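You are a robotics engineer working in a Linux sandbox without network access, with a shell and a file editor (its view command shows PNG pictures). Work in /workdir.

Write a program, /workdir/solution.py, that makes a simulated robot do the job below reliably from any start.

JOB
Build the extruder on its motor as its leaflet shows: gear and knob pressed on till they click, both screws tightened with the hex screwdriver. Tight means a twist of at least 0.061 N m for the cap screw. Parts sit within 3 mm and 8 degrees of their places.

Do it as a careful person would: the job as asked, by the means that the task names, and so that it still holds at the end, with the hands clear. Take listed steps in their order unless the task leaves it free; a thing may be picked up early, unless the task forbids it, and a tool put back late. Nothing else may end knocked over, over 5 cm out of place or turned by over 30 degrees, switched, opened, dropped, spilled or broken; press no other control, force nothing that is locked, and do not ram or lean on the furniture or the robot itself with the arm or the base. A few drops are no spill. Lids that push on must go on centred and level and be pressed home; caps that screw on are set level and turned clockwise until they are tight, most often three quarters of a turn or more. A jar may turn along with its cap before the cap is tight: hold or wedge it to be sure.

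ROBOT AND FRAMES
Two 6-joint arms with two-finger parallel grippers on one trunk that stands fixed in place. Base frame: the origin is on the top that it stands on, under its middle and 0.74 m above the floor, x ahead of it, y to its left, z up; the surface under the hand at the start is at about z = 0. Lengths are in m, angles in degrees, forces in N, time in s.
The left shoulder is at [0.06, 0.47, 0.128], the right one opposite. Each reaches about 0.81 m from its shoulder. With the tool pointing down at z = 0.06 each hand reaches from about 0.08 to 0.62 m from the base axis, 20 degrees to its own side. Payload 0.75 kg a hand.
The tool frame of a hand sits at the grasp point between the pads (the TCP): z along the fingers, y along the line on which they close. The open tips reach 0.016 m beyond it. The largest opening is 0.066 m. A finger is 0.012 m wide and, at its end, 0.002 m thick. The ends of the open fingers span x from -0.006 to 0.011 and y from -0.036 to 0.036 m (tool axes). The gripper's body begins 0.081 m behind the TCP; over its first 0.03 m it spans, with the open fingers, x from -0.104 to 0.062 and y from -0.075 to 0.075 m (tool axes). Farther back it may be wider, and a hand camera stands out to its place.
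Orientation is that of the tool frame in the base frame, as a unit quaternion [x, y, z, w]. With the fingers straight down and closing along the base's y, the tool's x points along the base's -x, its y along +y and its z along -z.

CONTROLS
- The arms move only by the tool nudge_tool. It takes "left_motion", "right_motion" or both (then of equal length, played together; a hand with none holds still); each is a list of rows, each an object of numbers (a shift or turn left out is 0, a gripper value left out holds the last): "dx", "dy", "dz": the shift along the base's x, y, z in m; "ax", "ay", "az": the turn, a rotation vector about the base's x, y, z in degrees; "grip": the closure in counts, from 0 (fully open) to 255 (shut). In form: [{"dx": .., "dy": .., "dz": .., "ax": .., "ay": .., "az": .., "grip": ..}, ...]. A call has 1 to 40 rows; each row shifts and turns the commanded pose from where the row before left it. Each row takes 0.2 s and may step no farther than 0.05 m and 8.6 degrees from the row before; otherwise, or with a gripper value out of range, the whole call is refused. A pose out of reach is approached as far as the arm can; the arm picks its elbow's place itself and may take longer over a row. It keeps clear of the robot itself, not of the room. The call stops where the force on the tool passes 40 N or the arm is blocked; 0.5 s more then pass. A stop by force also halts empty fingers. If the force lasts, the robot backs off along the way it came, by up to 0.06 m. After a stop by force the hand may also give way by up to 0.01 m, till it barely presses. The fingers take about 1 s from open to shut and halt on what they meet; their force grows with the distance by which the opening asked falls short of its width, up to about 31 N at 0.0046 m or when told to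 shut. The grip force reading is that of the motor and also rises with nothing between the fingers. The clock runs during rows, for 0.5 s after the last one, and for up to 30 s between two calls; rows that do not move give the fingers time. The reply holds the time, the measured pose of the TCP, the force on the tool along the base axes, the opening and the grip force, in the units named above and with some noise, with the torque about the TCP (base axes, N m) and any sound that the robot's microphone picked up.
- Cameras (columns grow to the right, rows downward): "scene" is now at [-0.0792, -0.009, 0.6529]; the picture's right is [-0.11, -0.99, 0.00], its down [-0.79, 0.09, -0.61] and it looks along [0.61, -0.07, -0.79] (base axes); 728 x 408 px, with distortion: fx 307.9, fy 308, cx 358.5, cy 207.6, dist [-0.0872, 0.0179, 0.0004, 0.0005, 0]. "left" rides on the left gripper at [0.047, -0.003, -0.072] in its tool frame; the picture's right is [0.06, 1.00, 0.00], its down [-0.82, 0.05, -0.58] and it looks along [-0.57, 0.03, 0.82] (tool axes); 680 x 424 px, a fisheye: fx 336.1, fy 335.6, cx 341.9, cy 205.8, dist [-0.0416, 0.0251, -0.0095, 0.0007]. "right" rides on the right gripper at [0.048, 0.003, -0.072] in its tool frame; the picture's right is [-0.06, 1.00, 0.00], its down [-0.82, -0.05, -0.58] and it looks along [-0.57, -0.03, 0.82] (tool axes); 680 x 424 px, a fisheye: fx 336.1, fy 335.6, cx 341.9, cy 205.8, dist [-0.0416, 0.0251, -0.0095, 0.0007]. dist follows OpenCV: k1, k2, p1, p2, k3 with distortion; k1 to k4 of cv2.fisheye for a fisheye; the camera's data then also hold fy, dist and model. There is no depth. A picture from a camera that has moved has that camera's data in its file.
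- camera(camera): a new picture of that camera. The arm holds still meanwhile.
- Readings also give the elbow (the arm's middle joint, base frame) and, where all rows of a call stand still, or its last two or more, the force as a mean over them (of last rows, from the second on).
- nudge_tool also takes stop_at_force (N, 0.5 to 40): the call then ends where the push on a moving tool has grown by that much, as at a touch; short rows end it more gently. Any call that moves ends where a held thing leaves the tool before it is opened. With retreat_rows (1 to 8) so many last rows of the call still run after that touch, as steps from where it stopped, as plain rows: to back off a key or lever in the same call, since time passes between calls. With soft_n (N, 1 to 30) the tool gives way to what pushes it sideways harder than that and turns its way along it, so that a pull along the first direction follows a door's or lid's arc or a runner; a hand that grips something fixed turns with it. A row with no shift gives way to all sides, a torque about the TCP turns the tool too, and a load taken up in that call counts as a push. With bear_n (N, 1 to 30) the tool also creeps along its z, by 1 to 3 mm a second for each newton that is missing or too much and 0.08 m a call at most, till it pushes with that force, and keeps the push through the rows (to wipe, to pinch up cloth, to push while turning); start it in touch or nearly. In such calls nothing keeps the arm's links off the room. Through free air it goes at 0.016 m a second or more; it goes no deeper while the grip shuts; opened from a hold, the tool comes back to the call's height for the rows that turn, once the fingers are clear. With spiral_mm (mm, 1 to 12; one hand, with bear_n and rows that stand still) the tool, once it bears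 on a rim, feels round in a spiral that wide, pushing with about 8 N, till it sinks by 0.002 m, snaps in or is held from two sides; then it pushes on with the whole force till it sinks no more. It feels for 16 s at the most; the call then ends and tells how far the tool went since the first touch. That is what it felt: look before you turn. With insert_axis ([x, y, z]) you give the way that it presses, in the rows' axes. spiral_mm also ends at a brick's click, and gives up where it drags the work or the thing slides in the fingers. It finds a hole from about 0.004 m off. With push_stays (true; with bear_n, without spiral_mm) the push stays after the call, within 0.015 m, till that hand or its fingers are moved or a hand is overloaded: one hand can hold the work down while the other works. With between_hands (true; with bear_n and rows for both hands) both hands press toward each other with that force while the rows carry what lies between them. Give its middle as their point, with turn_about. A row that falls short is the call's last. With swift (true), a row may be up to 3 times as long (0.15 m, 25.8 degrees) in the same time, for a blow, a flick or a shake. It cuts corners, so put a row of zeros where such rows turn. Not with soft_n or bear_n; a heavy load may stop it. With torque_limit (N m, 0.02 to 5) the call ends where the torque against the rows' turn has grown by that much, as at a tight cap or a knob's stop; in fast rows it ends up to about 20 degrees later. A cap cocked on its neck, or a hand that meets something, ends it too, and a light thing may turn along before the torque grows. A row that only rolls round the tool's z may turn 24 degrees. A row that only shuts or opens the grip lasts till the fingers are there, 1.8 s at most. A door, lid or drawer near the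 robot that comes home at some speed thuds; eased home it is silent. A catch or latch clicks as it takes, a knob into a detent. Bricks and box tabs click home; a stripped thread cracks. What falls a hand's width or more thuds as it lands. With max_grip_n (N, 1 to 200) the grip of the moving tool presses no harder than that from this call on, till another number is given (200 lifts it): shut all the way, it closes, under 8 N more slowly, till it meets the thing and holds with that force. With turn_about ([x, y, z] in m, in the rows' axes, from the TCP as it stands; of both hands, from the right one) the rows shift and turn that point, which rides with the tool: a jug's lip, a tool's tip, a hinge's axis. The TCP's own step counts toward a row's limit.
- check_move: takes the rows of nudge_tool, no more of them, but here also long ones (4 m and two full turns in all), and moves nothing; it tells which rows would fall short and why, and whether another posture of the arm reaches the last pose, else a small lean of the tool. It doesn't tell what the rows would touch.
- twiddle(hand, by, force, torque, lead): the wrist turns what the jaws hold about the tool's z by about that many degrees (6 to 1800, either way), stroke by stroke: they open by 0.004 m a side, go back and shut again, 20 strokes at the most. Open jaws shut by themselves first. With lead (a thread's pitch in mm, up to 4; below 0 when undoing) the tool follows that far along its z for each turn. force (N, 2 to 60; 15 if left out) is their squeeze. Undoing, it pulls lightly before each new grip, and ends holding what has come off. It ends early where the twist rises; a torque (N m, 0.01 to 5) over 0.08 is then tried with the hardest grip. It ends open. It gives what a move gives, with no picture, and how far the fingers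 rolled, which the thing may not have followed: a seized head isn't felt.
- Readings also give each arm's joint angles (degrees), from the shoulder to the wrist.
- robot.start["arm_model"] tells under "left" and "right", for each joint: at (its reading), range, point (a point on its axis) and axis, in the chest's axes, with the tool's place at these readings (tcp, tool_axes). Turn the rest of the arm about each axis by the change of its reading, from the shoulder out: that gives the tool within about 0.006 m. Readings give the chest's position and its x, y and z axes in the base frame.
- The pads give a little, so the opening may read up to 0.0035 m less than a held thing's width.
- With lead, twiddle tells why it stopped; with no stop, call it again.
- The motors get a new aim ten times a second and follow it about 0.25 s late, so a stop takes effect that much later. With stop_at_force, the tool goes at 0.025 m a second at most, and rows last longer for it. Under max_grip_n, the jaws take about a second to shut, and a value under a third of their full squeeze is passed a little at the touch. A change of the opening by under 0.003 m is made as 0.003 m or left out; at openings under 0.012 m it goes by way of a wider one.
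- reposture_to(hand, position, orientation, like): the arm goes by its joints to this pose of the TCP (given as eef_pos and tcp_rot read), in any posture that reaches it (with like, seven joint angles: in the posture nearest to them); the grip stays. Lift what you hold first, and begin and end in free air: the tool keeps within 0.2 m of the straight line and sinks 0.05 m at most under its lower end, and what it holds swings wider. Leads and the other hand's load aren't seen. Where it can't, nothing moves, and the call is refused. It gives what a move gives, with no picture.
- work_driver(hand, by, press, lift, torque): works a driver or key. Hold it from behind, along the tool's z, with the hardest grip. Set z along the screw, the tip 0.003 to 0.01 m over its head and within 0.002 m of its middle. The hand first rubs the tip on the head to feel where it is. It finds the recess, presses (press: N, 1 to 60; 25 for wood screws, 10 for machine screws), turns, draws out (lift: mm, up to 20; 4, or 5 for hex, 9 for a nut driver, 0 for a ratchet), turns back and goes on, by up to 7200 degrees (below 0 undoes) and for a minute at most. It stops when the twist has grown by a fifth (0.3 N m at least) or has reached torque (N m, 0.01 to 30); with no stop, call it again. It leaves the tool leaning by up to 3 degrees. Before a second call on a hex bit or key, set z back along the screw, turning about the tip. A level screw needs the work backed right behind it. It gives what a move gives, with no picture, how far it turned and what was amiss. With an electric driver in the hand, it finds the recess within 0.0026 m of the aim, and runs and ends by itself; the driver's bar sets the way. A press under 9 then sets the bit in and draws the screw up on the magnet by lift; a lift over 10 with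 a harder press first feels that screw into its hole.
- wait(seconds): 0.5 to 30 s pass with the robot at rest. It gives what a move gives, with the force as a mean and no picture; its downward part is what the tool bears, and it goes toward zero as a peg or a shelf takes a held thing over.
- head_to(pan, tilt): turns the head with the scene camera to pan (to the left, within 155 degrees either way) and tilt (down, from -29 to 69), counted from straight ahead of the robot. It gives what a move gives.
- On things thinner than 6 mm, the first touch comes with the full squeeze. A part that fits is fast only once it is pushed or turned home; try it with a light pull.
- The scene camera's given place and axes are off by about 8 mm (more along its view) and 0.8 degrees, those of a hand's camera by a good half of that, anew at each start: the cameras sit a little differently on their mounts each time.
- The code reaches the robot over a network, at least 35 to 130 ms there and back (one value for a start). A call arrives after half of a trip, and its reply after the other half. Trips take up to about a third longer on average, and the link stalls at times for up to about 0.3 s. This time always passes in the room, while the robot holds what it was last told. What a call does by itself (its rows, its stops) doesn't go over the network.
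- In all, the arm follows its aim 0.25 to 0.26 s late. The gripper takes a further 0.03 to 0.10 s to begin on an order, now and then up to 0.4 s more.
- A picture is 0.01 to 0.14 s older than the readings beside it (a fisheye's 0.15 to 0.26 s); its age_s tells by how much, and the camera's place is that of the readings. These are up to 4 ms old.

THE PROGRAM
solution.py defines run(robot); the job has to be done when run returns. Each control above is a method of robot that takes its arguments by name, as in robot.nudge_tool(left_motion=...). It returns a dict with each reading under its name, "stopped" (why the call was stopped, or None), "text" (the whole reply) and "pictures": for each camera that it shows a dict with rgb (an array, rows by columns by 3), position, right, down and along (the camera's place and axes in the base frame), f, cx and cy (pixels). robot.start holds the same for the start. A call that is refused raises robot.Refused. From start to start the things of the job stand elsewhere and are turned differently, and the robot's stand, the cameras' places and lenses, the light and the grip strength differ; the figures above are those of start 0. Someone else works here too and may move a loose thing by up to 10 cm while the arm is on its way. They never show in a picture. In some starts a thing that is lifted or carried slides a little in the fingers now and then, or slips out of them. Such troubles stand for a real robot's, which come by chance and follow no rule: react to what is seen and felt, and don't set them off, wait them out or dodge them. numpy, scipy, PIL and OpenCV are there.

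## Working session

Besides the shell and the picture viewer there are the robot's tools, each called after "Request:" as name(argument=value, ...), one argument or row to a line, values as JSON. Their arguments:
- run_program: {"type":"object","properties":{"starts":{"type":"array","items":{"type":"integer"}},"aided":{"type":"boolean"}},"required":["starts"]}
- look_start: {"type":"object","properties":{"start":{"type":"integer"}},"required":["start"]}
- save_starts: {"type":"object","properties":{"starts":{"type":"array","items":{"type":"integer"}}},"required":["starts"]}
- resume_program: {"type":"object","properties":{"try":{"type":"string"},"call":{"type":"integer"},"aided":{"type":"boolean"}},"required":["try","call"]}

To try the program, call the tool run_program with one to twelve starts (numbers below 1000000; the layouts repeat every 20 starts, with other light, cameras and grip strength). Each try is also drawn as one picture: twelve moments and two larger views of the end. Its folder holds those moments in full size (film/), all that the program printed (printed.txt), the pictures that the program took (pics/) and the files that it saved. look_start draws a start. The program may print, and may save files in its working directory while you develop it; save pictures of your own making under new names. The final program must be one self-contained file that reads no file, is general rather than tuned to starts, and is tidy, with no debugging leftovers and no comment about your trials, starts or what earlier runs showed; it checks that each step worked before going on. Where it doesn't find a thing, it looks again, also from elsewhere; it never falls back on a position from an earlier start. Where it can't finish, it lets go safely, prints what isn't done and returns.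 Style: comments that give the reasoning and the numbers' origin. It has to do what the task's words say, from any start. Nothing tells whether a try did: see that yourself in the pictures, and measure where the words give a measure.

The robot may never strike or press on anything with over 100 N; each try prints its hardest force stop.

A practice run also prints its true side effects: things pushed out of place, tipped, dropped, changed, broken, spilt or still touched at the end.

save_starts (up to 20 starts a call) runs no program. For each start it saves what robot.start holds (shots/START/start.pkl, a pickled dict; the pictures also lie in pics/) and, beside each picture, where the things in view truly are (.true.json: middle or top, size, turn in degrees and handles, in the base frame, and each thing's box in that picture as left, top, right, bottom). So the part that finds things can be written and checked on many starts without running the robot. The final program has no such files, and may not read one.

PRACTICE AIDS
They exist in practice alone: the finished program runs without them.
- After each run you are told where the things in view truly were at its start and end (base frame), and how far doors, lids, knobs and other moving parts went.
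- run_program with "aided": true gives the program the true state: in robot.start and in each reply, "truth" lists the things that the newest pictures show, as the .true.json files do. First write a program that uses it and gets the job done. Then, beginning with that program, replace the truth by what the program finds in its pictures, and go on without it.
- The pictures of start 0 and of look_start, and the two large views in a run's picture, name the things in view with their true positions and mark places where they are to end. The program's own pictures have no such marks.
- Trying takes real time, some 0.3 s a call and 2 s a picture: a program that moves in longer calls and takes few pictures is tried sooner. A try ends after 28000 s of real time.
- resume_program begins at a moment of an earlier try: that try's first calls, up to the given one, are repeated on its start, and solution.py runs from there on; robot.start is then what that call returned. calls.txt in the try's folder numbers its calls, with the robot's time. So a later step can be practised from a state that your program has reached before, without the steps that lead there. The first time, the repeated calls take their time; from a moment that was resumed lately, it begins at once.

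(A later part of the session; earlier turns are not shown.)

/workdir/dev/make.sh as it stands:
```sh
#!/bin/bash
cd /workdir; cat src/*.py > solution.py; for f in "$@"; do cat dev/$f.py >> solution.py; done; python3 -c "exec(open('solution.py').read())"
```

Request:
run_program(
  starts=[100,121,142,163,184,205,226,247,268,289,314,339],
)

```text
start 100: the program ran to its end; ended at 1348 s after 890 calls; force stops 0; side effects: none; picture: runs/041_start100/film.png
truly, at the start (base frame, m): extruder body middle [0.194, 0.198, 0.011], turned 122.0 degrees; pivot bush middle [0.176, -0.125, 0.008], turned -98.0 degrees; tension lever middle [0.178, -0.06, 0.007], turned 172.0 degrees; idler bearing middle [0.347, -0.175, 0.004], turned 35.0 degrees; extruder cover middle [0.258, 0.056, 0.007], turned -93.0 degrees; pressure spring middle [0.293, -0.184, 0.005], turned 12.0 degrees; cap screw middle [0.345, -0.25, 0.022], turned 90.0 degrees; cap screw middle [0.345, -0.284, 0.022], turned 90.0 degrees; drive gear middle [0.194, 0.001, 0.007], turned -158.0 degrees; feed knob middle [0.307, -0.401, 0.007], turned 174.0 degrees; hex screwdriver middle [0.343, -0.331, 0.076], turned -90.0 degrees; extruder leaflet middle [0.508, 0.002, 0.133], turned -94.0 degrees; spent cartridge middle [0.292, 0.285, 0.028], turned -78.0 degrees; spring rest middle [0.245, -0.32, 0.003], turned -90.0 degrees; new cartridge middle [0.261, 0.383, 0.028], turned -155.0 degrees; fan hood middle [0.39, 0.38, 0.02], turned -96.0 degrees
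truly, at the end (base frame, m): extruder body middle [0.29, -0.08, 0.071], turned -90.0 degrees; pivot bush middle [0.313, -0.104, 0.074], turned -121.0 degrees; tension lever middle [0.302, -0.075, 0.073], turned -89.0 degrees; idler bearing middle [0.289, -0.101, 0.075], turned -87.0 degrees; extruder cover middle [0.29, -0.08, 0.089], turned -90.0 degrees; pressure spring middle [0.294, -0.059, 0.072], turned 90.0 degrees; cap screw middle [0.267, -0.104, 0.073], turned 50.0 degrees; cap screw middle [0.267, -0.057, 0.073], turned -115.0 degrees; drive gear middle [0.29, -0.08, 0.074], turned 142.0 degrees; feed knob middle [0.29, -0.08, 0.095], turned -98.0 degrees; hex screwdriver middle [0.348, -0.329, 0.076], turned -90.0 degrees; new cartridge middle [0.261, 0.383, 0.028], turned -155.0 degrees; spent cartridge middle [0.292, 0.285, 0.028], turned -78.0 degrees; spring rest middle [0.245, -0.32, 0.003], turned -90.0 degrees; fan hood middle [0.39, 0.38, 0.02], turned -96.0 degrees; filter tub middle [0.28, 0.54, 0.033], turned -90.0 degrees
The extruder is built.

start 121: the program ran to its end; ended at 1580 s after 981 calls; force stops 0; side effects: none; picture: runs/041_start121/film.png
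truly, at the start (base frame, m): extruder body middle [0.41, 0.085, 0.011], turned 72.0 degrees; pivot bush middle [0.303, -0.2, 0.008], turned -126.0 degrees; tension lever middle [0.491, 0.241, 0.007], turned 89.0 degrees; idler bearing middle [0.397, -0.172, 0.004], turned 57.0 degrees; extruder cover middle [0.108, 0.062, 0.007], turned 148.0 degrees; pressure spring middle [0.346, -0.383, 0.005], turned 66.0 degrees; cap screw middle [0.395, -0.25, 0.022], turned 90.0 degrees; cap screw middle [0.395, -0.284, 0.022], turned 90.0 degrees; drive gear middle [0.479, -0.006, 0.007], turned 169.0 degrees; feed knob middle [0.453, -0.207, 0.007], turned -131.0 degrees; hex screwdriver middle [0.393, -0.331, 0.076], turned -90.0 degrees; spent cartridge middle [0.342, 0.286, 0.028], turned -78.0 degrees; spring rest middle [0.295, -0.32, 0.003], turned -90.0 degrees; extruder leaflet middle [0.618, -0.042, 0.133], turned -92.0 degrees; new cartridge middle [0.311, 0.383, 0.028], turned -155.0 degrees; fan hood middle [0.44, 0.38, 0.02], turned -96.0 degrees
truly, at the end (base frame, m): extruder body middle [0.34, -0.08, 0.071], turned -90.0 degrees; tension lever middle [0.352, -0.076, 0.073], turned -88.0 degrees; idler bearing middle [0.34, -0.102, 0.075], turned 119.0 degrees; extruder cover middle [0.341, -0.08, 0.089], turned -90.0 degrees; pressure spring middle [0.344, -0.059, 0.071], turned -89.0 degrees; cap screw middle [0.317, -0.103, 0.073], turned 49.0 degrees; cap screw middle [0.317, -0.056, 0.073], turned -92.0 degrees; feed knob middle [0.34, -0.08, 0.095], turned 170.0 degrees; hex screwdriver middle [0.394, -0.33, 0.076], turned -90.0 degrees; new cartridge middle [0.311, 0.383, 0.028], turned -155.0 degrees; spent cartridge middle [0.342, 0.286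, 0.028], turned -78.0 degrees; spring rest middle [0.295, -0.32, 0.003], turned -90.0 degrees; fan hood middle [0.44, 0.38, 0.02], turned -96.0 degrees; filter tub middle [0.33, 0.54, 0.033], turned -90.0 degrees
The extruder is built.

start 142: the program ran to its end; ended at 1435 s after 935 calls; force stops 0; side effects: none; picture: runs/041_start142/film.png
truly, at the start (base frame, m): extruder body middle [0.206, 0.043, 0.011], turned 143.0 degrees; pivot bush middle [0.407, 0.047, 0.008], turned 16.0 degrees; tension lever middle [0.184, -0.112, 0.007], turned -13.0 degrees; idler bearing middle [0.398, -0.13, 0.004], turned -71.0 degrees; extruder cover middle [0.358, 0.253, 0.007], turned 175.0 degrees; pressure spring middle [0.45, -0.005, 0.005], turned 74.0 degrees; cap screw middle [0.395, -0.2, 0.022], turned 90.0 degrees; cap screw middle [0.395, -0.234, 0.022], turned 90.0 degrees; drive gear middle [0.343, 0.081, 0.007], turned 169.0 degrees; feed knob middle [0.42, -0.058, 0.007], turned 17.0 degrees; hex screwdriver middle [0.393, -0.281, 0.076], turned -90.0 degrees; spring rest middle [0.295, -0.27, 0.003], turned -90.0 degrees; spent cartridge middle [0.342, 0.336, 0.028], turned -78.0 degrees; extruder leaflet middle [0.609, 0.034, 0.133], turned -86.0 degrees; new cartridge middle [0.311, 0.433, 0.028], turned -155.0 degrees; fan hood middle [0.44, 0.43, 0.02], turned -96.0 degrees
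truly, at the end (base frame, m): extruder body middle [0.339, -0.03, 0.071], turned -90.0 degrees; tension lever middle [0.353, -0.025, 0.073], turned -89.0 degrees; idler bearing middle [0.341, -0.051, 0.075], turned -24.0 degrees; extruder cover middle [0.341, -0.03, 0.089], turned -90.0 degrees; cap screw middle [0.317, -0.053, 0.073], turned 96.0 degrees; cap screw middle [0.317, -0.006, 0.073], turned 152.0 degrees; feed knob middle [0.34, -0.03, 0.095], turned -90.0 degrees; hex screwdriver middle [0.393, -0.281, 0.076], turned -90.0 degrees; spent cartridge middle [0.342, 0.336, 0.028], turned -78.0 degrees; new cartridge middle [0.311, 0.433, 0.028], turned -155.0 degrees; spring rest middle [0.295, -0.27, 0.003], turned -90.0 degrees; fan hood middle [0.44, 0.43, 0.02], turned -96.0 degrees; filter tub middle [0.33, 0.59, 0.033], turned -90.0 degrees
Trying again to put in the gear: the gear is not where it was
The extruder is built.

start 163: the program ran to its end; ended at 1490 s after 977 calls; force stops 0; side effects: none; picture: runs/041_start163/film.png
truly, at the start (base frame, m): extruder body middle [0.446, 0.071, 0.011], turned 121.0 degrees; pivot bush middle [0.457, -0.104, 0.008], turned 7.0 degrees; tension lever middle [0.358, 0.242, 0.007], turned -79.0 degrees; idler bearing middle [0.459, -0.162, 0.004], turned 175.0 degrees; extruder cover middle [0.451, 0.371, 0.007], turned -153.0 degrees; pressure spring middle [0.376, 0.172, 0.005], turned -122.0 degrees; cap screw middle [0.395, -0.1, 0.022], turned 90.0 degrees; cap screw middle [0.395, -0.134, 0.022], turned 90.0 degrees; drive gear middle [0.448, 0.198, 0.007], turned -102.0 degrees; feed knob middle [0.275, -0.116, 0.007], turned -11.0 degrees; hex screwdriver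 middle [0.393, -0.181, 0.076], turned -90.0 degrees; spent cartridge middle [0.342, 0.435, 0.028], turned -78.0 degrees; spring rest middle [0.295, -0.17, 0.003], turned -90.0 degrees; new cartridge middle [0.311, 0.533, 0.028], turned -155.0 degrees; fan hood middle [0.44, 0.53, 0.02], turned -96.0 degrees; extruder leaflet middle [0.611, 0.076, 0.133], turned -92.0 degrees
truly, at the end (base frame, m): extruder body middle [0.34, 0.07, 0.071], turned -90.0 degrees; tension lever middle [0.353, 0.075, 0.073], turned -88.0 degrees; idler bearing middle [0.341, 0.049, 0.075], turned -157.0 degrees; extruder cover middle [0.34, 0.07, 0.089], turned -89.0 degrees; cap screw middle [0.317, 0.046, 0.073], turned 154.0 degrees; cap screw middle [0.317, 0.093, 0.073], turned -171.0 degrees; feed knob middle [0.34, 0.07, 0.095], turned 65.0 degrees; hex screwdriver middle [0.395, -0.182, 0.076], turned -90.0 degrees; spent cartridge middle [0.342, 0.435, 0.028], turned -78.0 degrees; spring rest middle [0.295, -0.17, 0.003], turned -90.0 degrees; new cartridge middle [0.311, 0.533, 0.028], turned -155.0 degrees; fan hood middle [0.44, 0.53, 0.02], turned -96.0 degrees
Trying again to put in the bush: the bush is not where it was
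The extruder is built.

start 184: the program ran to its end; ended at 455 s after 247 calls; force stops 0; side effects: none; picture: runs/041_start184/film.png
truly, at the start (base frame, m): extruder body middle [0.324, 0.141, 0.011], turned 174.0 degrees; pivot bush middle [0.074, -0.127, 0.008], turned 9.0 degrees; tension lever middle [0.39, 0.006, 0.007], turned -40.0 degrees; idler bearing middle [0.133, -0.334, 0.004], turned 63.0 degrees; extruder cover middle [0.153, 0.146, 0.007], turned 110.0 degrees; pressure spring middle [0.177, -0.295, 0.005], turned 156.0 degrees; cap screw middle [0.345, -0.2, 0.022], turned 90.0 degrees; cap screw middle [0.345, -0.234, 0.022], turned 90.0 degrees; drive gear middle [0.194, 0.081, 0.007], turned 159.0 degrees; feed knob middle [0.065, -0.239, 0.007], turned 37.0 degrees; hex screwdriver middle [0.343, -0.281, 0.076], turned -90.0 degrees; extruder leaflet middle [0.555, 0.049, 0.133], turned -88.0 degrees; spent cartridge middle [0.292, 0.335, 0.028], turned -78.0 degrees; spring rest middle [0.245, -0.27, 0.003], turned -90.0 degrees; new cartridge middle [0.261, 0.433, 0.028], turned -155.0 degrees; fan hood middle [0.39, 0.43, 0.02], turned -96.0 degrees
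truly, at the end (base frame, m): extruder body middle [0.29, -0.031, 0.071], turned -90.0 degrees; pivot bush middle [0.313, -0.054, 0.074], turned -18.0 degrees; tension lever middle [0.313, -0.024, 0.073], turned -108.0 degrees; idler bearing middle [0.133, -0.334, 0.004], turned 63.0 degrees; extruder cover middle [0.153, 0.146, 0.007], turned 110.0 degrees; pressure spring middle [0.177, -0.295, 0.005], turned 156.0 degrees; cap screw middle [0.345, -0.2, 0.022], turned 90.0 degrees; cap screw middle [0.345, -0.234, 0.022], turned 90.0 degrees; drive gear middle [0.194, 0.081, 0.007], turned 159.0 degrees; feed knob middle [0.065, -0.239, 0.007], turned 37.0 degrees; hex screwdriver middle [0.343, -0.281, 0.076], turned -90.0 degrees; spent cartridge middle [0.292, 0.335, 0.028], turned -78.0 degrees; new cartridge middle [0.261, 0.433, 0.028], turned -155.0 degrees; spring rest middle [0.245, -0.27, 0.003], turned -90.0 degrees; fan hood middle [0.39, 0.43, 0.02], turned -96.0 degrees; filter tub middle [0.28, 0.59, 0.033], turned -90.0 degrees
Trying again to put in the spring: neither hand can get at the motor
Trying again to put in the spring: neither hand can get at the motor
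Trying again to put in the spring: neither hand can get at the motor
Trying again to put in the spring: neither hand can get at the motor
Trying again to put in the spring: neither hand can get at the motor
Trying again to put in the spring: neither hand can get at the motor
Trying again to put in the spring: neither hand can get at the motor
Trying again to put in the spring: neither hand can get at the motor
Trying again to put in the spring: neither hand can get at the motor
Trying again to put in the spring: neither hand can get at the motor
Trying again to put in the spring: neither hand can get at the motor
Trying again to put in the spring: neither hand can get at the motor
Giving up: could not put in the spring. Not done: put in the spring, put in the gear, press the gear on, put in the bearing, put in the cover, put in the screw, put in the screw, tighten a screw, tighten a screw, put the driver back, put in the knob, press the knob on, straighten the lever.

start 205: the program ran to its end; ended at 1650 s after 1055 calls; force stops 0; side effects: none; picture: runs/041_start205/film.png
truly, at the start (base frame, m): extruder body middle [0.414, -0.122, 0.011], turned -161.0 degrees; pivot bush middle [0.336, 0.194, 0.008], turned 156.0 degrees; tension lever middle [0.207, 0.241, 0.007], turned 134.0 degrees; idler bearing middle [0.378, 0.144, 0.004], turned 22.0 degrees; extruder cover middle [0.35, 0.065, 0.007], turned -163.0 degrees; pressure spring middle [0.246, -0.211, 0.005], turned 21.0 degrees; cap screw middle [0.395, -0.2, 0.022], turned 90.0 degrees; cap screw middle [0.395, -0.234, 0.022], turned 90.0 degrees; drive gear middle [0.525, -0.276, 0.007], turned -105.0 degrees; feed knob middle [0.144, -0.06, 0.007], turned -67.0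 degrees; hex screwdriver middle [0.393, -0.281, 0.076], turned -90.0 degrees; spring rest middle [0.295, -0.27, 0.003], turned -90.0 degrees; extruder leaflet middle [0.569, 0.098, 0.133], turned -90.0 degrees; spent cartridge middle [0.342, 0.335, 0.028], turned -78.0 degrees; new cartridge middle [0.311, 0.433, 0.028], turned -155.0 degrees; fan hood middle [0.44, 0.43, 0.02], turned -96.0 degrees
truly, at the end (base frame, m): extruder body middle [0.34, -0.03, 0.071], turned -90.0 degrees; tension lever middle [0.353, -0.025, 0.073], turned -91.0 degrees; idler bearing middle [0.34, -0.051, 0.075], turned -130.0 degrees; extruder cover middle [0.34, -0.031, 0.089], turned -90.0 degrees; cap screw middle [0.317, -0.054, 0.073], turned 82.0 degrees; cap screw middle [0.317, -0.007, 0.073], turned -132.0 degrees; feed knob middle [0.34, -0.03, 0.095], turned -142.0 degrees; hex screwdriver middle [0.397, -0.278, 0.076], turned -91.0 degrees; spent cartridge middle [0.342, 0.335, 0.028], turned -78.0 degrees; new cartridge middle [0.311, 0.433, 0.028], turned -155.0 degrees; spring rest middle [0.295, -0.27, 0.003], turned -90.0 degrees; fan hood middle [0.44, 0.43, 0.02], turned -96.0 degrees; filter tub middle [0.33, 0.59, 0.033], turned -90.0 degrees
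Trying again to put in the body: the body slipped out of the fingers
The extruder is built.

start 226: the program ran to its end; ended at 1635 s after 1062 calls; force stops 0; side effects: none; picture: runs/041_start226/film.png
truly, at the start (base frame, m): extruder body middle [0.271, 0.151, 0.011], turned -93.0 degrees; pivot bush middle [0.21, -0.183, 0.008], turned -41.0 degrees; tension lever middle [0.137, 0.203, 0.007], turned 122.0 degrees; idler bearing middle [0.363, -0.08, 0.004], turned -64.0 degrees; extruder cover middle [0.468, 0.233, 0.007], turned 152.0 degrees; pressure spring middle [0.379, 0.034, 0.005], turned -168.0 degrees; cap screw middle [0.345, -0.15, 0.022], turned 90.0 degrees; cap screw middle [0.345, -0.184, 0.022], turned 90.0 degrees; drive gear middle [0.238, 0.009, 0.007], turned 7.0 degrees; feed knob middle [0.181, -0.059, 0.007], turned -99.0 degrees; hex screwdriver middle [0.343, -0.231, 0.076], turned -90.0 degrees; spring rest middle [0.245, -0.22, 0.003], turned -90.0 degrees; extruder leaflet middle [0.538, -0.104, 0.133], turned -92.0 degrees; spent cartridge middle [0.292, 0.385, 0.028], turned -78.0 degrees; new cartridge middle [0.261, 0.483, 0.028], turned -155.0 degrees; fan hood middle [0.39, 0.48, 0.02], turned -96.0 degrees
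truly, at the end (base frame, m): extruder body middle [0.29, 0.02, 0.071], turned -90.0 degrees; tension lever middle [0.304, 0.025, 0.073], turned -89.0 degrees; idler bearing middle [0.291, -0.001, 0.075], turned -16.0 degrees; extruder cover middle [0.291, 0.02, 0.089], turned -90.0 degrees; cap screw middle [0.267, -0.004, 0.073], turned 27.0 degrees; cap screw middle [0.267, 0.043, 0.073], turned -129.0 degrees; feed knob middle [0.29, 0.02, 0.095], turned 7.0 degrees; hex screwdriver middle [0.343, -0.228, 0.076], turned -90.0 degrees; spent cartridge middle [0.292, 0.385, 0.028], turned -78.0 degrees; new cartridge middle [0.261, 0.483, 0.028], turned -155.0 degrees; spring rest middle [0.245, -0.22, 0.003], turned -90.0 degrees; fan hood middle [0.39, 0.48, 0.02], turned -96.0 degrees; filter tub middle [0.28, 0.64, 0.033], turned -90.0 degrees
The extruder is built.

start 247: the program ran to its end; ended at 2026 s after 1281 calls; force stops 0; side effects: none; picture: runs/041_start247/film.png
truly, at the start (base frame, m): extruder body middle [0.338, 0.132, 0.011], turned 120.0 degrees; pivot bush middle [0.188, -0.122, 0.008], turned -179.0 degrees; tension lever middle [0.219, 0.036, 0.007], turned -18.0 degrees; idler bearing middle [0.231, -0.338, 0.004], turned -80.0 degrees; extruder cover middle [0.27, -0.17, 0.007], turned -101.0 degrees; pressure spring middle [0.48, -0.107, 0.005], turned 105.0 degrees; cap screw middle [0.395, -0.25, 0.022], turned 90.0 degrees; cap screw middle [0.395, -0.284, 0.022], turned 90.0 degrees; drive gear middle [0.463, -0.142, 0.007], turned -4.0 degrees; feed knob middle [0.342, -0.374, 0.007], turned 103.0 degrees; hex screwdriver middle [0.393, -0.331, 0.076], turned -90.0 degrees; spring rest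 middle [0.295, -0.32, 0.003], turned -90.0 degrees; spent cartridge middle [0.342, 0.285, 0.028], turned -78.0 degrees; extruder leaflet middle [0.621, -0.063, 0.133], turned -91.0 degrees; new cartridge middle [0.311, 0.383, 0.028], turned -155.0 degrees; fan hood middle [0.44, 0.38, 0.02], turned -96.0 degrees
truly, at the end (base frame, m): extruder body middle [0.34, -0.08, 0.071], turned -90.0 degrees; pivot bush middle [0.364, -0.104, 0.074], turned 170.0 degrees; tension lever middle [0.353, -0.075, 0.073], turned -91.0 degrees; idler bearing middle [0.34, -0.101, 0.075], turned 59.0 degrees; extruder cover middle [0.341, -0.08, 0.089], turned -90.0 degrees; pressure spring middle [0.345, -0.058, 0.072], turned -90.0 degrees; cap screw middle [0.317, -0.103, 0.073], turned 76.0 degrees; cap screw middle [0.317, -0.057, 0.073], turned -105.0 degrees; drive gear middle [0.34, -0.08, 0.074], turned -101.0 degrees; feed knob middle [0.34, -0.08, 0.095], turned -167.0 degrees; hex screwdriver middle [0.398, -0.328, 0.075], turned -91.0 degrees; new cartridge middle [0.311, 0.383, 0.028], turned -155.0 degrees; spent cartridge middle [0.342, 0.285, 0.028], turned -78.0 degrees; spring rest middle [0.295, -0.32, 0.003], turned -90.0 degrees; fan hood middle [0.44, 0.38, 0.02], turned -96.0 degrees; filter tub middle [0.33, 0.54, 0.033], turned -90.0 degrees
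Trying again to put in the body: the body is not where it was
Trying again to tighten a screw: the driver has shifted too far in the fingers
The extruder is built.

start 268: the program ran to its end; ended at 1624 s after 1058 calls; force stops 0; side effects: none; picture: runs/041_start268/film.png
truly, at the start (base frame, m): extruder body middle [0.218, 0.022, 0.011], turned -35.0 degrees; pivot bush middle [0.405, 0.287, 0.008], turned -161.0 degrees; tension lever middle [0.322, 0.117, 0.007], turned 80.0 degrees; idler bearing middle [0.379, 0.143, 0.004], turned 75.0 degrees; extruder cover middle [0.42, -0.107, 0.007], turned -138.0 degrees; pressure spring middle [0.444, 0.005, 0.005], turned 142.0 degrees; cap screw middle [0.395, -0.2, 0.022], turned 90.0 degrees; cap screw middle [0.395, -0.234, 0.022], turned 90.0 degrees; drive gear middle [0.32, -0.368, 0.007], turned 82.0 degrees; feed knob middle [0.386, 0.051, 0.007], turned -10.0 degrees; hex screwdriver middle [0.393, -0.281, 0.076], turned -90.0 degrees; fan hood middle [0.44, 0.43, 0.02], turned -96.0 degrees; new cartridge middle [0.311, 0.433, 0.028], turned -155.0 degrees; spring rest middle [0.295, -0.27, 0.003], turned -90.0 degrees; spent cartridge middle [0.342, 0.335, 0.028], turned -78.0 degrees; filter tub middle [0.33, 0.59, 0.033], turned -90.0 degrees
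truly, at the end (base frame, m): extruder body middle [0.34, -0.03, 0.071], turned -90.0 degrees; tension lever middle [0.354, -0.026, 0.073], turned -90.0 degrees; idler bearing middle [0.341, -0.052, 0.075], turned 13.0 degrees; extruder cover middle [0.34, -0.03, 0.089], turned -91.0 degrees; cap screw middle [0.317, -0.053, 0.073], turned 64.0 degrees; cap screw middle [0.317, -0.007, 0.073], turned 142.0 degrees; feed knob middle [0.34, -0.03, 0.095], turned 53.0 degrees; hex screwdriver middle [0.393, -0.28, 0.076], turned -90.0 degrees; spent cartridge middle [0.342, 0.335, 0.028], turned -78.0 degrees; new cartridge middle [0.311, 0.433, 0.028], turned -155.0 degrees; spring rest middle [0.295, -0.27, 0.003], turned -90.0 degrees; fan hood middle [0.44, 0.43, 0.02], turned -96.0 degrees; filter tub middle [0.33, 0.59, 0.033], turned -90.0 degrees
Trying again to put in the gear: the gear is not where it was
The extruder is built.

start 289: the program ran to its end; ended at 2305 s after 1376 calls; force stops 0; side effects: none; picture: runs/041_start289/film.png
truly, at the start (base frame, m): extruder body middle [0.342, 0.231, 0.011], turned 127.0 degrees; pivot bush middle [0.423, 0.093, 0.008], turned 20.0 degrees; tension lever middle [0.213, 0.133, 0.007], turned -31.0 degrees; idler bearing middle [0.447, 0.011, 0.004], turned 24.0 degrees; extruder cover middle [0.348, 0.332, 0.007], turned -29.0 degrees; pressure spring middle [0.335, -0.089, 0.005], turned 57.0 degrees; cap screw middle [0.395, -0.1, 0.022], turned 90.0 degrees; cap screw middle [0.395, -0.134, 0.022], turned 90.0 degrees; drive gear middle [0.401, -0.252, 0.007], turned 77.0 degrees; feed knob middle [0.216, 0.009, 0.007], turned -139.0 degrees; hex screwdriver middle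 [0.393, -0.181, 0.076], turned -90.0 degrees; spring rest middle [0.295, -0.17, 0.003], turned -90.0 degrees; spent cartridge middle [0.342, 0.435, 0.028], turned -78.0 degrees; extruder leaflet middle [0.619, 0.19, 0.133], turned -92.0 degrees; new cartridge middle [0.311, 0.533, 0.028], turned -155.0 degrees
truly, at the end (base frame, m): extruder body middle [0.34, 0.069, 0.071], turned -89.0 degrees; tension lever middle [0.353, 0.074, 0.073], turned -89.0 degrees; idler bearing middle [0.341, 0.048, 0.075], turned -92.0 degrees; extruder cover middle [0.34, 0.069, 0.089], turned -89.0 degrees; cap screw middle [0.317, 0.047, 0.073], turned 144.0 degrees; cap screw middle [0.317, 0.093, 0.073], turned 175.0 degrees; feed knob middle [0.34, 0.07, 0.095], turned -7.0 degrees; hex screwdriver middle [0.397, -0.182, 0.076], turned 150.0 degrees; spent cartridge middle [0.342, 0.435, 0.028], turned -78.0 degrees; spring rest middle [0.295, -0.17, 0.003], turned -90.0 degrees; new cartridge middle [0.311, 0.533, 0.028], turned -155.0 degrees; fan hood middle [0.44, 0.53, 0.02], turned -96.0 degrees
Trying again to tighten a screw: the driver slipped out of the fingers
The extruder is built.

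start 314: the program ran to its end; ended at 1313 s after 888 calls; force stops 0; side effects: none; picture: runs/041_start314/film.png
truly, at the start (base frame, m): extruder body middle [0.111, -0.047, 0.011], turned 175.0 degrees; pivot bush middle [0.168, -0.043, 0.008], turned -167.0 degrees; tension lever middle [0.366, 0.019, 0.007], turned -56.0 degrees; idler bearing middle [0.399, -0.238, 0.004], turned 71.0 degrees; extruder cover middle [0.3, 0.117, 0.007], turned -80.0 degrees; pressure spring middle [0.416, -0.114, 0.005], turned 3.0 degrees; cap screw middle [0.345, -0.3, 0.022], turned 90.0 degrees; cap screw middle [0.345, -0.334, 0.022], turned 90.0 degrees; drive gear middle [0.271, -0.251, 0.007], turned 75.0 degrees; feed knob middle [0.112, -0.281, 0.007], turned -34.0 degrees; hex screwdriver middle [0.343, -0.381, 0.076], turned -90.0 degrees; spent cartridge middle [0.292, 0.236, 0.028], turned -78.0 degrees; spring rest middle [0.245, -0.37, 0.003], turned -90.0 degrees; extruder leaflet middle [0.567, -0.076, 0.133], turned -90.0 degrees; new cartridge middle [0.261, 0.333, 0.028], turned -155.0 degrees; fan hood middle [0.39, 0.33, 0.02], turned -96.0 degrees
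truly, at the end (base frame, m): extruder body middle [0.29, -0.13, 0.071], turned -90.0 degrees; pivot bush middle [0.314, -0.154, 0.074], turned 126.0 degrees; tension lever middle [0.303, -0.126, 0.073], turned -88.0 degrees; idler bearing middle [0.29, -0.152, 0.075], turned 41.0 degrees; extruder cover middle [0.29, -0.131, 0.089], turned -90.0 degrees; pressure spring middle [0.294, -0.109, 0.072], turned -90.0 degrees; cap screw middle [0.267, -0.153, 0.073], turned 64.0 degrees; cap screw middle [0.267, -0.106, 0.073], turned -65.0 degrees; drive gear middle [0.29, -0.13, 0.074], turned 32.0 degrees; feed knob middle [0.29, -0.13, 0.095], turned -110.0 degrees; hex screwdriver middle [0.348, -0.378, 0.076], turned -90.0 degrees; new cartridge middle [0.261, 0.333, 0.028], turned -155.0 degrees; spent cartridge middle [0.292, 0.236, 0.028], turned -78.0 degrees; spring rest middle [0.245, -0.37, 0.003], turned -90.0 degrees; filter tub middle [0.28, 0.49, 0.033], turned -90.0 degrees; fan hood middle [0.39, 0.33, 0.02], turned -96.0 degrees
The extruder is built.

start 339: the program ran to its end; ended at 1524 s after 999 calls; force stops 0; side effects: none; picture: runs/041_start339/film.png
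truly, at the start (base frame, m): extruder body middle [0.11, 0.085, 0.011], turned -31.0 degrees; pivot bush middle [0.271, 0.179, 0.008], turned -16.0 degrees; tension lever middle [0.137, -0.205, 0.007], turned -26.0 degrees; idler bearing middle [0.412, -0.179, 0.004], turned -5.0 degrees; extruder cover middle [0.269, 0.03, 0.007], turned 95.0 degrees; pressure spring middle [0.174, -0.104, 0.005], turned -57.0 degrees; cap screw middle [0.345, -0.3, 0.022], turned 90.0 degrees; cap screw middle [0.345, -0.334, 0.022], turned 90.0 degrees; drive gear middle [0.417, -0.054, 0.007], turned -140.0 degrees; feed knob middle [0.249, -0.493, 0.007], turned -25.0 degrees; hex screwdriver middle [0.343, -0.381, 0.076], turned -90.0 degrees; filter tub middle [0.28, 0.49, 0.033], turned -90.0 degrees; new cartridge middle [0.261, 0.333, 0.028], turned -155.0 degrees; fan hood middle [0.39, 0.33, 0.02], turned -96.0 degrees; spring rest middle [0.245, -0.37, 0.003], turned -90.0 degrees; fume filter leaflet middle [0.559, 0.49, 0.133], turned -90.0 degrees
truly, at the end (base frame, m): extruder body middle [0.29, -0.13, 0.071], turned -90.0 degrees; pivot bush middle [0.314, -0.153, 0.074], turned -127.0 degrees; tension lever middle [0.303, -0.125, 0.073], turned -90.0 degrees; idler bearing middle [0.29, -0.15, 0.075], turned -29.0 degrees; extruder cover middle [0.291, -0.13, 0.089], turned -90.0 degrees; pressure spring middle [0.295, -0.109, 0.072], turned -90.0 degrees; cap screw middle [0.267, -0.153, 0.073], turned 64.0 degrees; cap screw middle [0.267, -0.106, 0.073], turned 113.0 degrees; drive gear middle [0.29, -0.13, 0.074], turned 53.0 degrees; feed knob middle [0.29, -0.13, 0.095], turned -15.0 degrees; hex screwdriver middle [0.345, -0.38, 0.076], turned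 -91.0 degrees; new cartridge middle [0.261, 0.333, 0.028], turned -155.0 degrees; spent cartridge middle [0.292, 0.236, 0.028], turned -78.0 degrees; spring rest middle [0.245, -0.37, 0.003], turned -90.0 degrees; filter tub middle [0.28, 0.49, 0.033], turned -90.0 degrees; fan hood middle [0.39, 0.33, 0.02], turned -96.0 degrees
The extruder is built.
```

```bash
cd /workdir; ls runs/041_start184 runs/041_start184/pics | head -80; tail -60 runs/041_start184/calls.txt | cut -c1-220
```

```text
runs/041_start184:
calls.txt
film
film.png
pics
printed.txt
solution.py

runs/041_start184/pics:
000_left.json
000_left.png
000_right.json
000_right.png
000_scene.json
000_scene.png
006_scene.json
006_scene.png
011_left.json
011_left.png
016_left.json
016_left.png
021_left.json
021_left.png
026_left.json
026_left.png
032_right.json
032_right.png
038_right.json
038_right.png
043_right.json
043_right.png
048_right.json
048_right.png
053_scene.json
053_scene.png
058_left.json
058_left.png
063_left.json
063_left.png
069_left.json
069_left.png
072_left.json
072_left.png
077_left.json
077_left.png
081_left.json
081_left.png
085_left.json
085_left.png
116_left.json
116_left.png
120_scene.json
120_scene.png
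124_left.json
124_left.png
130_right.json
130_right.png
134_right.json
134_right.png
141_right.json
141_right.png
144_right.json
144_right.png
148_right.json
148_right.png
152_right.json
152_right.png
158_right.json
158_right.png
176_right.json
176_right.png
180_scene.json
180_scene.png
184_left.json
184_left.png
188_left.json
188_left.png
201_left.json
201_left.png
204_left.json
188 334.7 s nudge_tool
189 336.7 s nudge_tool
190 338.8 s nudge_tool
191 340.8 s nudge_tool
192 342.0 s wait
193 342.1 s camera
194 350.3 s nudge_tool
195 352.5 s nudge_tool
196 354.5 s nudge_tool
197 356.6 s nudge_tool
198 358.7 s nudge_tool
199 360.7 s nudge_tool
200 362.8 s nudge_tool
201 364.8 s nudge_tool
202 366.9 s nudge_tool
203 368.1 s nudge_tool
204 369.4 s nudge_tool
205 370.7 s nudge_tool
206 372.5 s nudge_tool
207 373.7 s wait
208 373.8 s camera
209 383.3 s nudge_tool
210 385.4 s nudge_tool
211 387.4 s nudge_tool
212 388.7 s nudge_tool
213 389.9 s nudge_tool
214 390.8 s nudge_tool
215 392.6 s nudge_tool
216 393.8 s wait
217 393.9 s camera
218 402.4 s nudge_tool
219 404.4 s nudge_tool
220 406.5 s nudge_tool
221 408.5 s nudge_tool
222 410.6 s nudge_tool
223 412.6 s nudge_tool
224 414.7 s nudge_tool
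225 416.8 s nudge_tool
226 419.0 s nudge_tool
227 421.0 s nudge_tool
228 423.1 s nudge_tool
229 425.1 s nudge_tool
230 427.2 s nudge_tool
231 429.2 s nudge_tool
232 430.5 s nudge_tool
233 431.7 s nudge_tool
234 433.0 s nudge_tool
235 434.2 s nudge_tool
236 435.4 s nudge_tool
237 436.7 s nudge_tool
238 437.8 s nudge_tool
239 439.2 s nudge_tool
240 441.0 s nudge_tool
241 442.9 s nudge_tool
242 444.0 s wait
243 444.1 s camera
244 447.0 s nudge_tool
245 449.1 s nudge_tool
246 451.1 s nudge_tool
247 455.2 s nudge_tool
```

View /workdir/runs/041_start184/film.png

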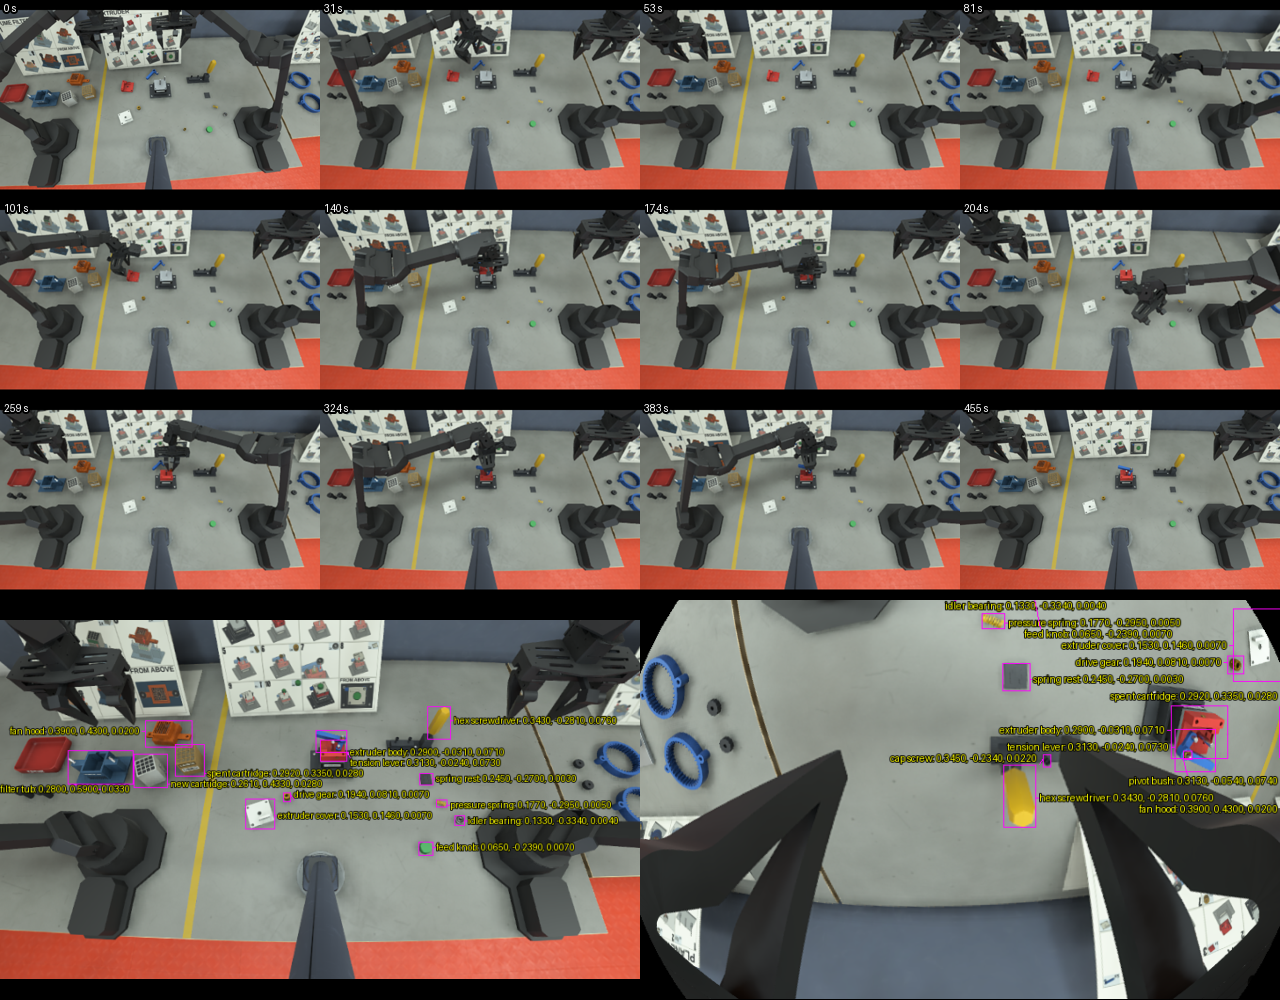

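```bash
cd /workdir; ls runs/041_start184/pics | grep png | tail -14; python3 - <<'EOF'
import cv2, glob, numpy as np
fs = sorted(glob.glob('runs/041_start184/pics/*.png'))[-6:]
ims = [cv2.imread(f)[40:300, 200:500] for f in fs]
ims = [cv2.putText(cv2.resize(i, None, fx=1.4, fy=1.4), f[-14:], (5, 15), 0, 0.5, (0, 255, 255)) for i, f in zip(ims, fs)]
cv2.imwrite('dev/a.png', np.vstack([np.hstack(ims[:3]), np.hstack(ims[3:])]))
EOF
```

```text
158_right.png
176_right.png
180_scene.png
184_left.png
188_left.png
201_left.png
204_left.png
208_left.png
211_left.png
215_left.png
223_left.png
239_left.png
249_left.png
277_left.png
```

View /workdir/dev/a.png

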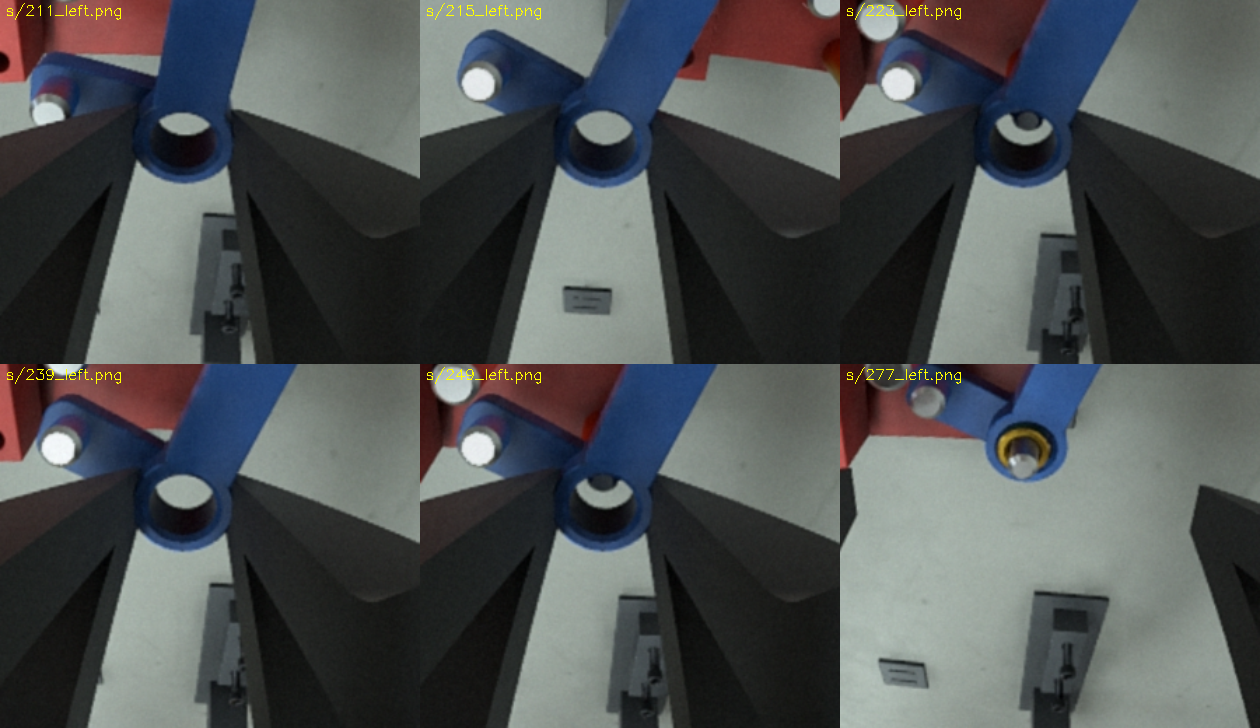

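```bash
cd /workdir; cat dev/pre1.py; cat dev/res.py; cat dev/stp.sh; cat dev/ed.py; echo "LAST = 3" > dev/last.py; dev/make.sh wrap last
```

```text
def PRE(b):
    for arm in b.arms:
        arm.load = None; arm.rest(0.5); arm.command = arm.aim(arm.joints, 0); arm.moves = 1
    b.cover.forget(); b.cover.upset = True
    b.recover()
LAST = 9
import pickle,sys,base64,zlib
C=pickle.load(open(f'/workdir/runs/{sys.argv[1]}/checks.pkl','rb'))
if len(sys.argv)<3: print({k:pickle.loads(v)['call'] for k,v in C.items()})
else:
    open('/workdir/dev/state.py','w').write(f"STATE = {base64.b64encode(zlib.compress(C[sys.argv[2]]))!r}\n"); print('call',pickle.loads(C[sys.argv[2]])['call'])
#!/bin/bash
# one step's log: stp.sh RUN STEP
awk "/STEP $2 /,/STEP $(($2+1)) /" /workdir/runs/$1/log.txt | grep -v 'fingers 0\|CHECK\|stops so far\|settled' | sed 's/  */ /g; s/\[ /[/g' | sed -E "s/^\[[0-9]+ t[0-9]+ (p[0-9]+)\]/\1/" | cut -c1-${3:-120}
def sub(p,a,b):
    p='/workdir/src/'+[f for f in __import__('os').listdir('/workdir/src') if f.startswith(p)][0]
    s=open(p).read(); assert s.count(a)==1,(p,s.count(a),a); open(p,'w').write(s.replace(a,b))
def cut(p,a,z,b):
    """replace from a up to (not including) z"""
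    p='/workdir/src/'+[f for f in __import__('os').listdir('/workdir/src') if f.startswith(p)][0]
    s=open(p).read(); assert s.count(a)==1,(p,s.count(a),a); i=s.index(a); j=s.index(z,i+1) if z else len(s); open(p,'w').write(s[:i]+b+s[j:])
```

Request:
run_program(
  starts=[184],
)

```text
start 184: the program ran to its end; ended at 336 s after 205 calls; force stops 0; side effects: none; picture: runs/042_start184/film.png
truly, at the start (base frame, m): extruder body middle [0.324, 0.141, 0.011], turned 174.0 degrees; pivot bush middle [0.074, -0.127, 0.008], turned 9.0 degrees; tension lever middle [0.39, 0.006, 0.007], turned -40.0 degrees; idler bearing middle [0.133, -0.334, 0.004], turned 63.0 degrees; extruder cover middle [0.153, 0.146, 0.007], turned 110.0 degrees; pressure spring middle [0.177, -0.295, 0.005], turned 156.0 degrees; cap screw middle [0.345, -0.2, 0.022], turned 90.0 degrees; cap screw middle [0.345, -0.234, 0.022], turned 90.0 degrees; drive gear middle [0.194, 0.081, 0.007], turned 159.0 degrees; feed knob middle [0.065, -0.239, 0.007], turned 37.0 degrees; hex screwdriver middle [0.343, -0.281, 0.076], turned -90.0 degrees; extruder leaflet middle [0.555, 0.049, 0.133], turned -88.0 degrees; spent cartridge middle [0.292, 0.335, 0.028], turned -78.0 degrees; spring rest middle [0.245, -0.27, 0.003], turned -90.0 degrees; new cartridge middle [0.261, 0.433, 0.028], turned -155.0 degrees; fan hood middle [0.39, 0.43, 0.02], turned -96.0 degrees
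truly, at the end (base frame, m): extruder body middle [0.29, -0.03, 0.071], turned -90.0 degrees; pivot bush middle [0.313, -0.053, 0.074], turned -21.0 degrees; tension lever middle [0.307, -0.024, 0.073], turned -97.0 degrees; idler bearing middle [0.133, -0.334, 0.004], turned 63.0 degrees; extruder cover middle [0.153, 0.146, 0.007], turned 110.0 degrees; pressure spring middle [0.177, -0.295, 0.005], turned 156.0 degrees; cap screw middle [0.345, -0.2, 0.022], turned 90.0 degrees; cap screw middle [0.345, -0.234, 0.022], turned 90.0 degrees; drive gear middle [0.194, 0.081, 0.007], turned 159.0 degrees; feed knob middle [0.065, -0.239, 0.007], turned 37.0 degrees; hex screwdriver middle [0.343, -0.281, 0.076], turned -90.0 degrees; spent cartridge middle [0.292, 0.335, 0.028], turned -78.0 degrees; new cartridge middle [0.261, 0.433, 0.028], turned -155.0 degrees; spring rest middle [0.245, -0.27, 0.003], turned -90.0 degrees; fan hood middle [0.39, 0.43, 0.02], turned -96.0 degrees; filter tub middle [0.28, 0.59, 0.033], turned -90.0 degrees
Built.
sim 335 s, 205 calls, 37 pictures, cpu 42 s
```

```bash
cd /workdir; awk '/STEP 3 /,0' runs/042_start184/log.txt | grep -v 'CHECK\|stops so far' | sed 's/  */ /g; s/\[ /[/g' | cut -c1-150; cat dev/show.py; python3 - <<'EOF'
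import cv2, glob, numpy as np
fs = sorted(glob.glob('runs/042_start184/pics/*.png'))[-9:]
ims = [cv2.imread(f)[0:290, 160:520] for f in fs]
ims = [cv2.putText(cv2.resize(i, None, fx=1.1, fy=1.1), f[-14:], (5, 15), 0, 0.5, (0, 255, 255)) for i, f in zip(ims, fs)]
cv2.imwrite('dev/a.png', np.vstack([np.hstack(ims[i:i+3]) for i in (0,3,6)]))
EOF
```

```text
[148 t244 p28] STEP 3 put in the lever
[156 t257 p30] see lever 0.56 360 m 0.78 [8.61 16.4 -4.01 -0.01 0.04 49.49] 1.6s
[156 t257 p30] lead lever (0, 0, 0) 0.56 0.95
[156 t257 p30] see lever 0.57 360 m 0.80 [0.5 -0.76 -6.3 -0.13 0.03 0.46] 0.3s
[156 t257 p30] PLAN lever left 3.49 best put 0.62 lean 12.00 tilt 0.02
[160 t263 p31] see lever 0.54 257 m 0.76 [0.5 0.69 -0.02 0.08 -0.06 -0.12] 0.1s
[163 t269 p31] settled 2 [-0.36 0.21 0.46]
[165 t270 p32] see lever 0.50 249 m 0.83 [-0.06 -0.14 0.09 -0.02 -0.01 -0.3 ] 0.1s
[168 t274 p33] see lever 0.48 223 m 0.93 [0.16 -0.46 0.01 0.05 0.02 -0.15] 0.1s
[169 t275 p33] took lever [0.8 -0.28 -0.37 0.08 -0.01 -0.31] width 16.80
[172 t278 p34] see lever 0.42 230 m 0.35 [-0.03 0.19 -0.72 0.83 0.93 -2.24] 0.1s
[172 t278 p34] see lever 0.44 230 m 0.35 [-0.21 0.26 -0.62 1.27 1.4 -2.38] 0.2s
[172 t278 p34] see lever 0.47 231 m 0.35 [-0.18 0.13 -0.74 1.19 1.29 -2.64] 1.1s
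[172 t278 p34] held [0.35 0.28 -2.52 0.19 0.44 0.88] 16.80
[175 t285 p35] see lever 0.50 230 m 0.26 [-0.21 -0.25 -0.54 0.64 0.09 -1.44] 0.1s
[175 t285 p35] see motor 0.78 103 m 0.00 [0.24 0.45 -0.03 -0.08 0.13 0.04] 0.1s
[175 t285 p35] see body 0.87 112 m 0.00 [-0.35 -0.25 0.23 0.03 -0.15 0.09] 0.0s
[183 t300 p35] settled 7 [-0.98 -0.32 -0.97]
[185 t302 p36] see lever 0.48 230 m 0.24 [-0.23 -0.35 -0.59 0.7 -0.03 -1.11] 0.1s
[185 t302 p36] see motor 0.72 112 m 0.00 [0.06 0.13 -0.03 -0.1 0.15 -0. ] 0.1s
[185 t302 p36] see body 0.84 115 m 0.00 [-0.22 -0.15 -0.01 0.01 -0.21 -0.09] 0.0s
[185 t302 p36] grip [0.36 0.24 -2.44 0.38 0.63 1.45] doubt [0.21 0.42 0.59 1.07 0.49 0.35]
[192 t316 p36] settled 7 [0.48 0.14 0.35]
[199 t325 p36] lower 0.55 lag 2.05 push 6.40
[199 t325 p36] lowered [-0.29 0.52 0.55 -0.34 -0.25 0.18]
[204 t331 p37] see motor 0.71 131 m 0.00 [0.04 0.11 -0.28 -0.08 0.09 -0.06] 0.1s
[204 t331 p37] see body 0.87 112 m 0.00 [-0.24 -0.26 0.03 0.03 -0.09 -0. ] 0.1s
[204 t331 p37] see lever 0.67 204 m 0.00 [0.06 0.02 0.2 -0.06 -0.01 -6.72] 0.1s
[204 t331 p37] placed lever [0.08 0.01 0.08 -0.01 -0.01 -6.6 ] True
from lib import *
SH=dict(motor=MOTOR,body=BODY,bush=BUSH,lever=LEVER,spring=SPRING,gear=GEAR,bearing=BEARING,cover=COVER,screw=SCREW,knob=KNOB,driver=DRIVER,holder=HOLDER)
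def shots(run):
    log,S=pickle.load(open(f'/workdir/runs/{run}/log.pkl','rb')); return runpics(run),S
def view_of(P,s):
    v=View(loadpic(P[s['pic']-1])); v.free=np.unpackbits(s['free'])[:v.free.size].reshape(v.free.shape); return v
if __name__=='__main__':
    P,S=shots(sys.argv[1]); ims=[]
    for a in sys.argv[2:]:
        n,name,k=(a.split(':')+['',''])[:3]; k=int(k or 2); ss=[s for s in S if s['pic']==int(n)]
        if not ss: ims.append(label(draw(View(loadpic(P[int(n)-1])),[],k=k,size=360//k,centre=(340,170)),a)); continue
        last={s['name']:s for s in ss}; v=view_of(P,ss[0]); m=[s for s in last.values() if s['name']==name] or ss[-1:]
        c=v.project(moved(m[0]['fit'],SH[m[0]['name']].middle))
        ims.append(label(draw(v,[(SH[s['name']],s['fit']) for s in m+[s for s in last.values() if s is not m[0]]],k=k,size=360//k,centre=np.clip(c,0,v.size)),f"{n} {m[0]['name']} {m[0]['score']:.2f}"))
    grid(ims,min(len(ims),3))
```

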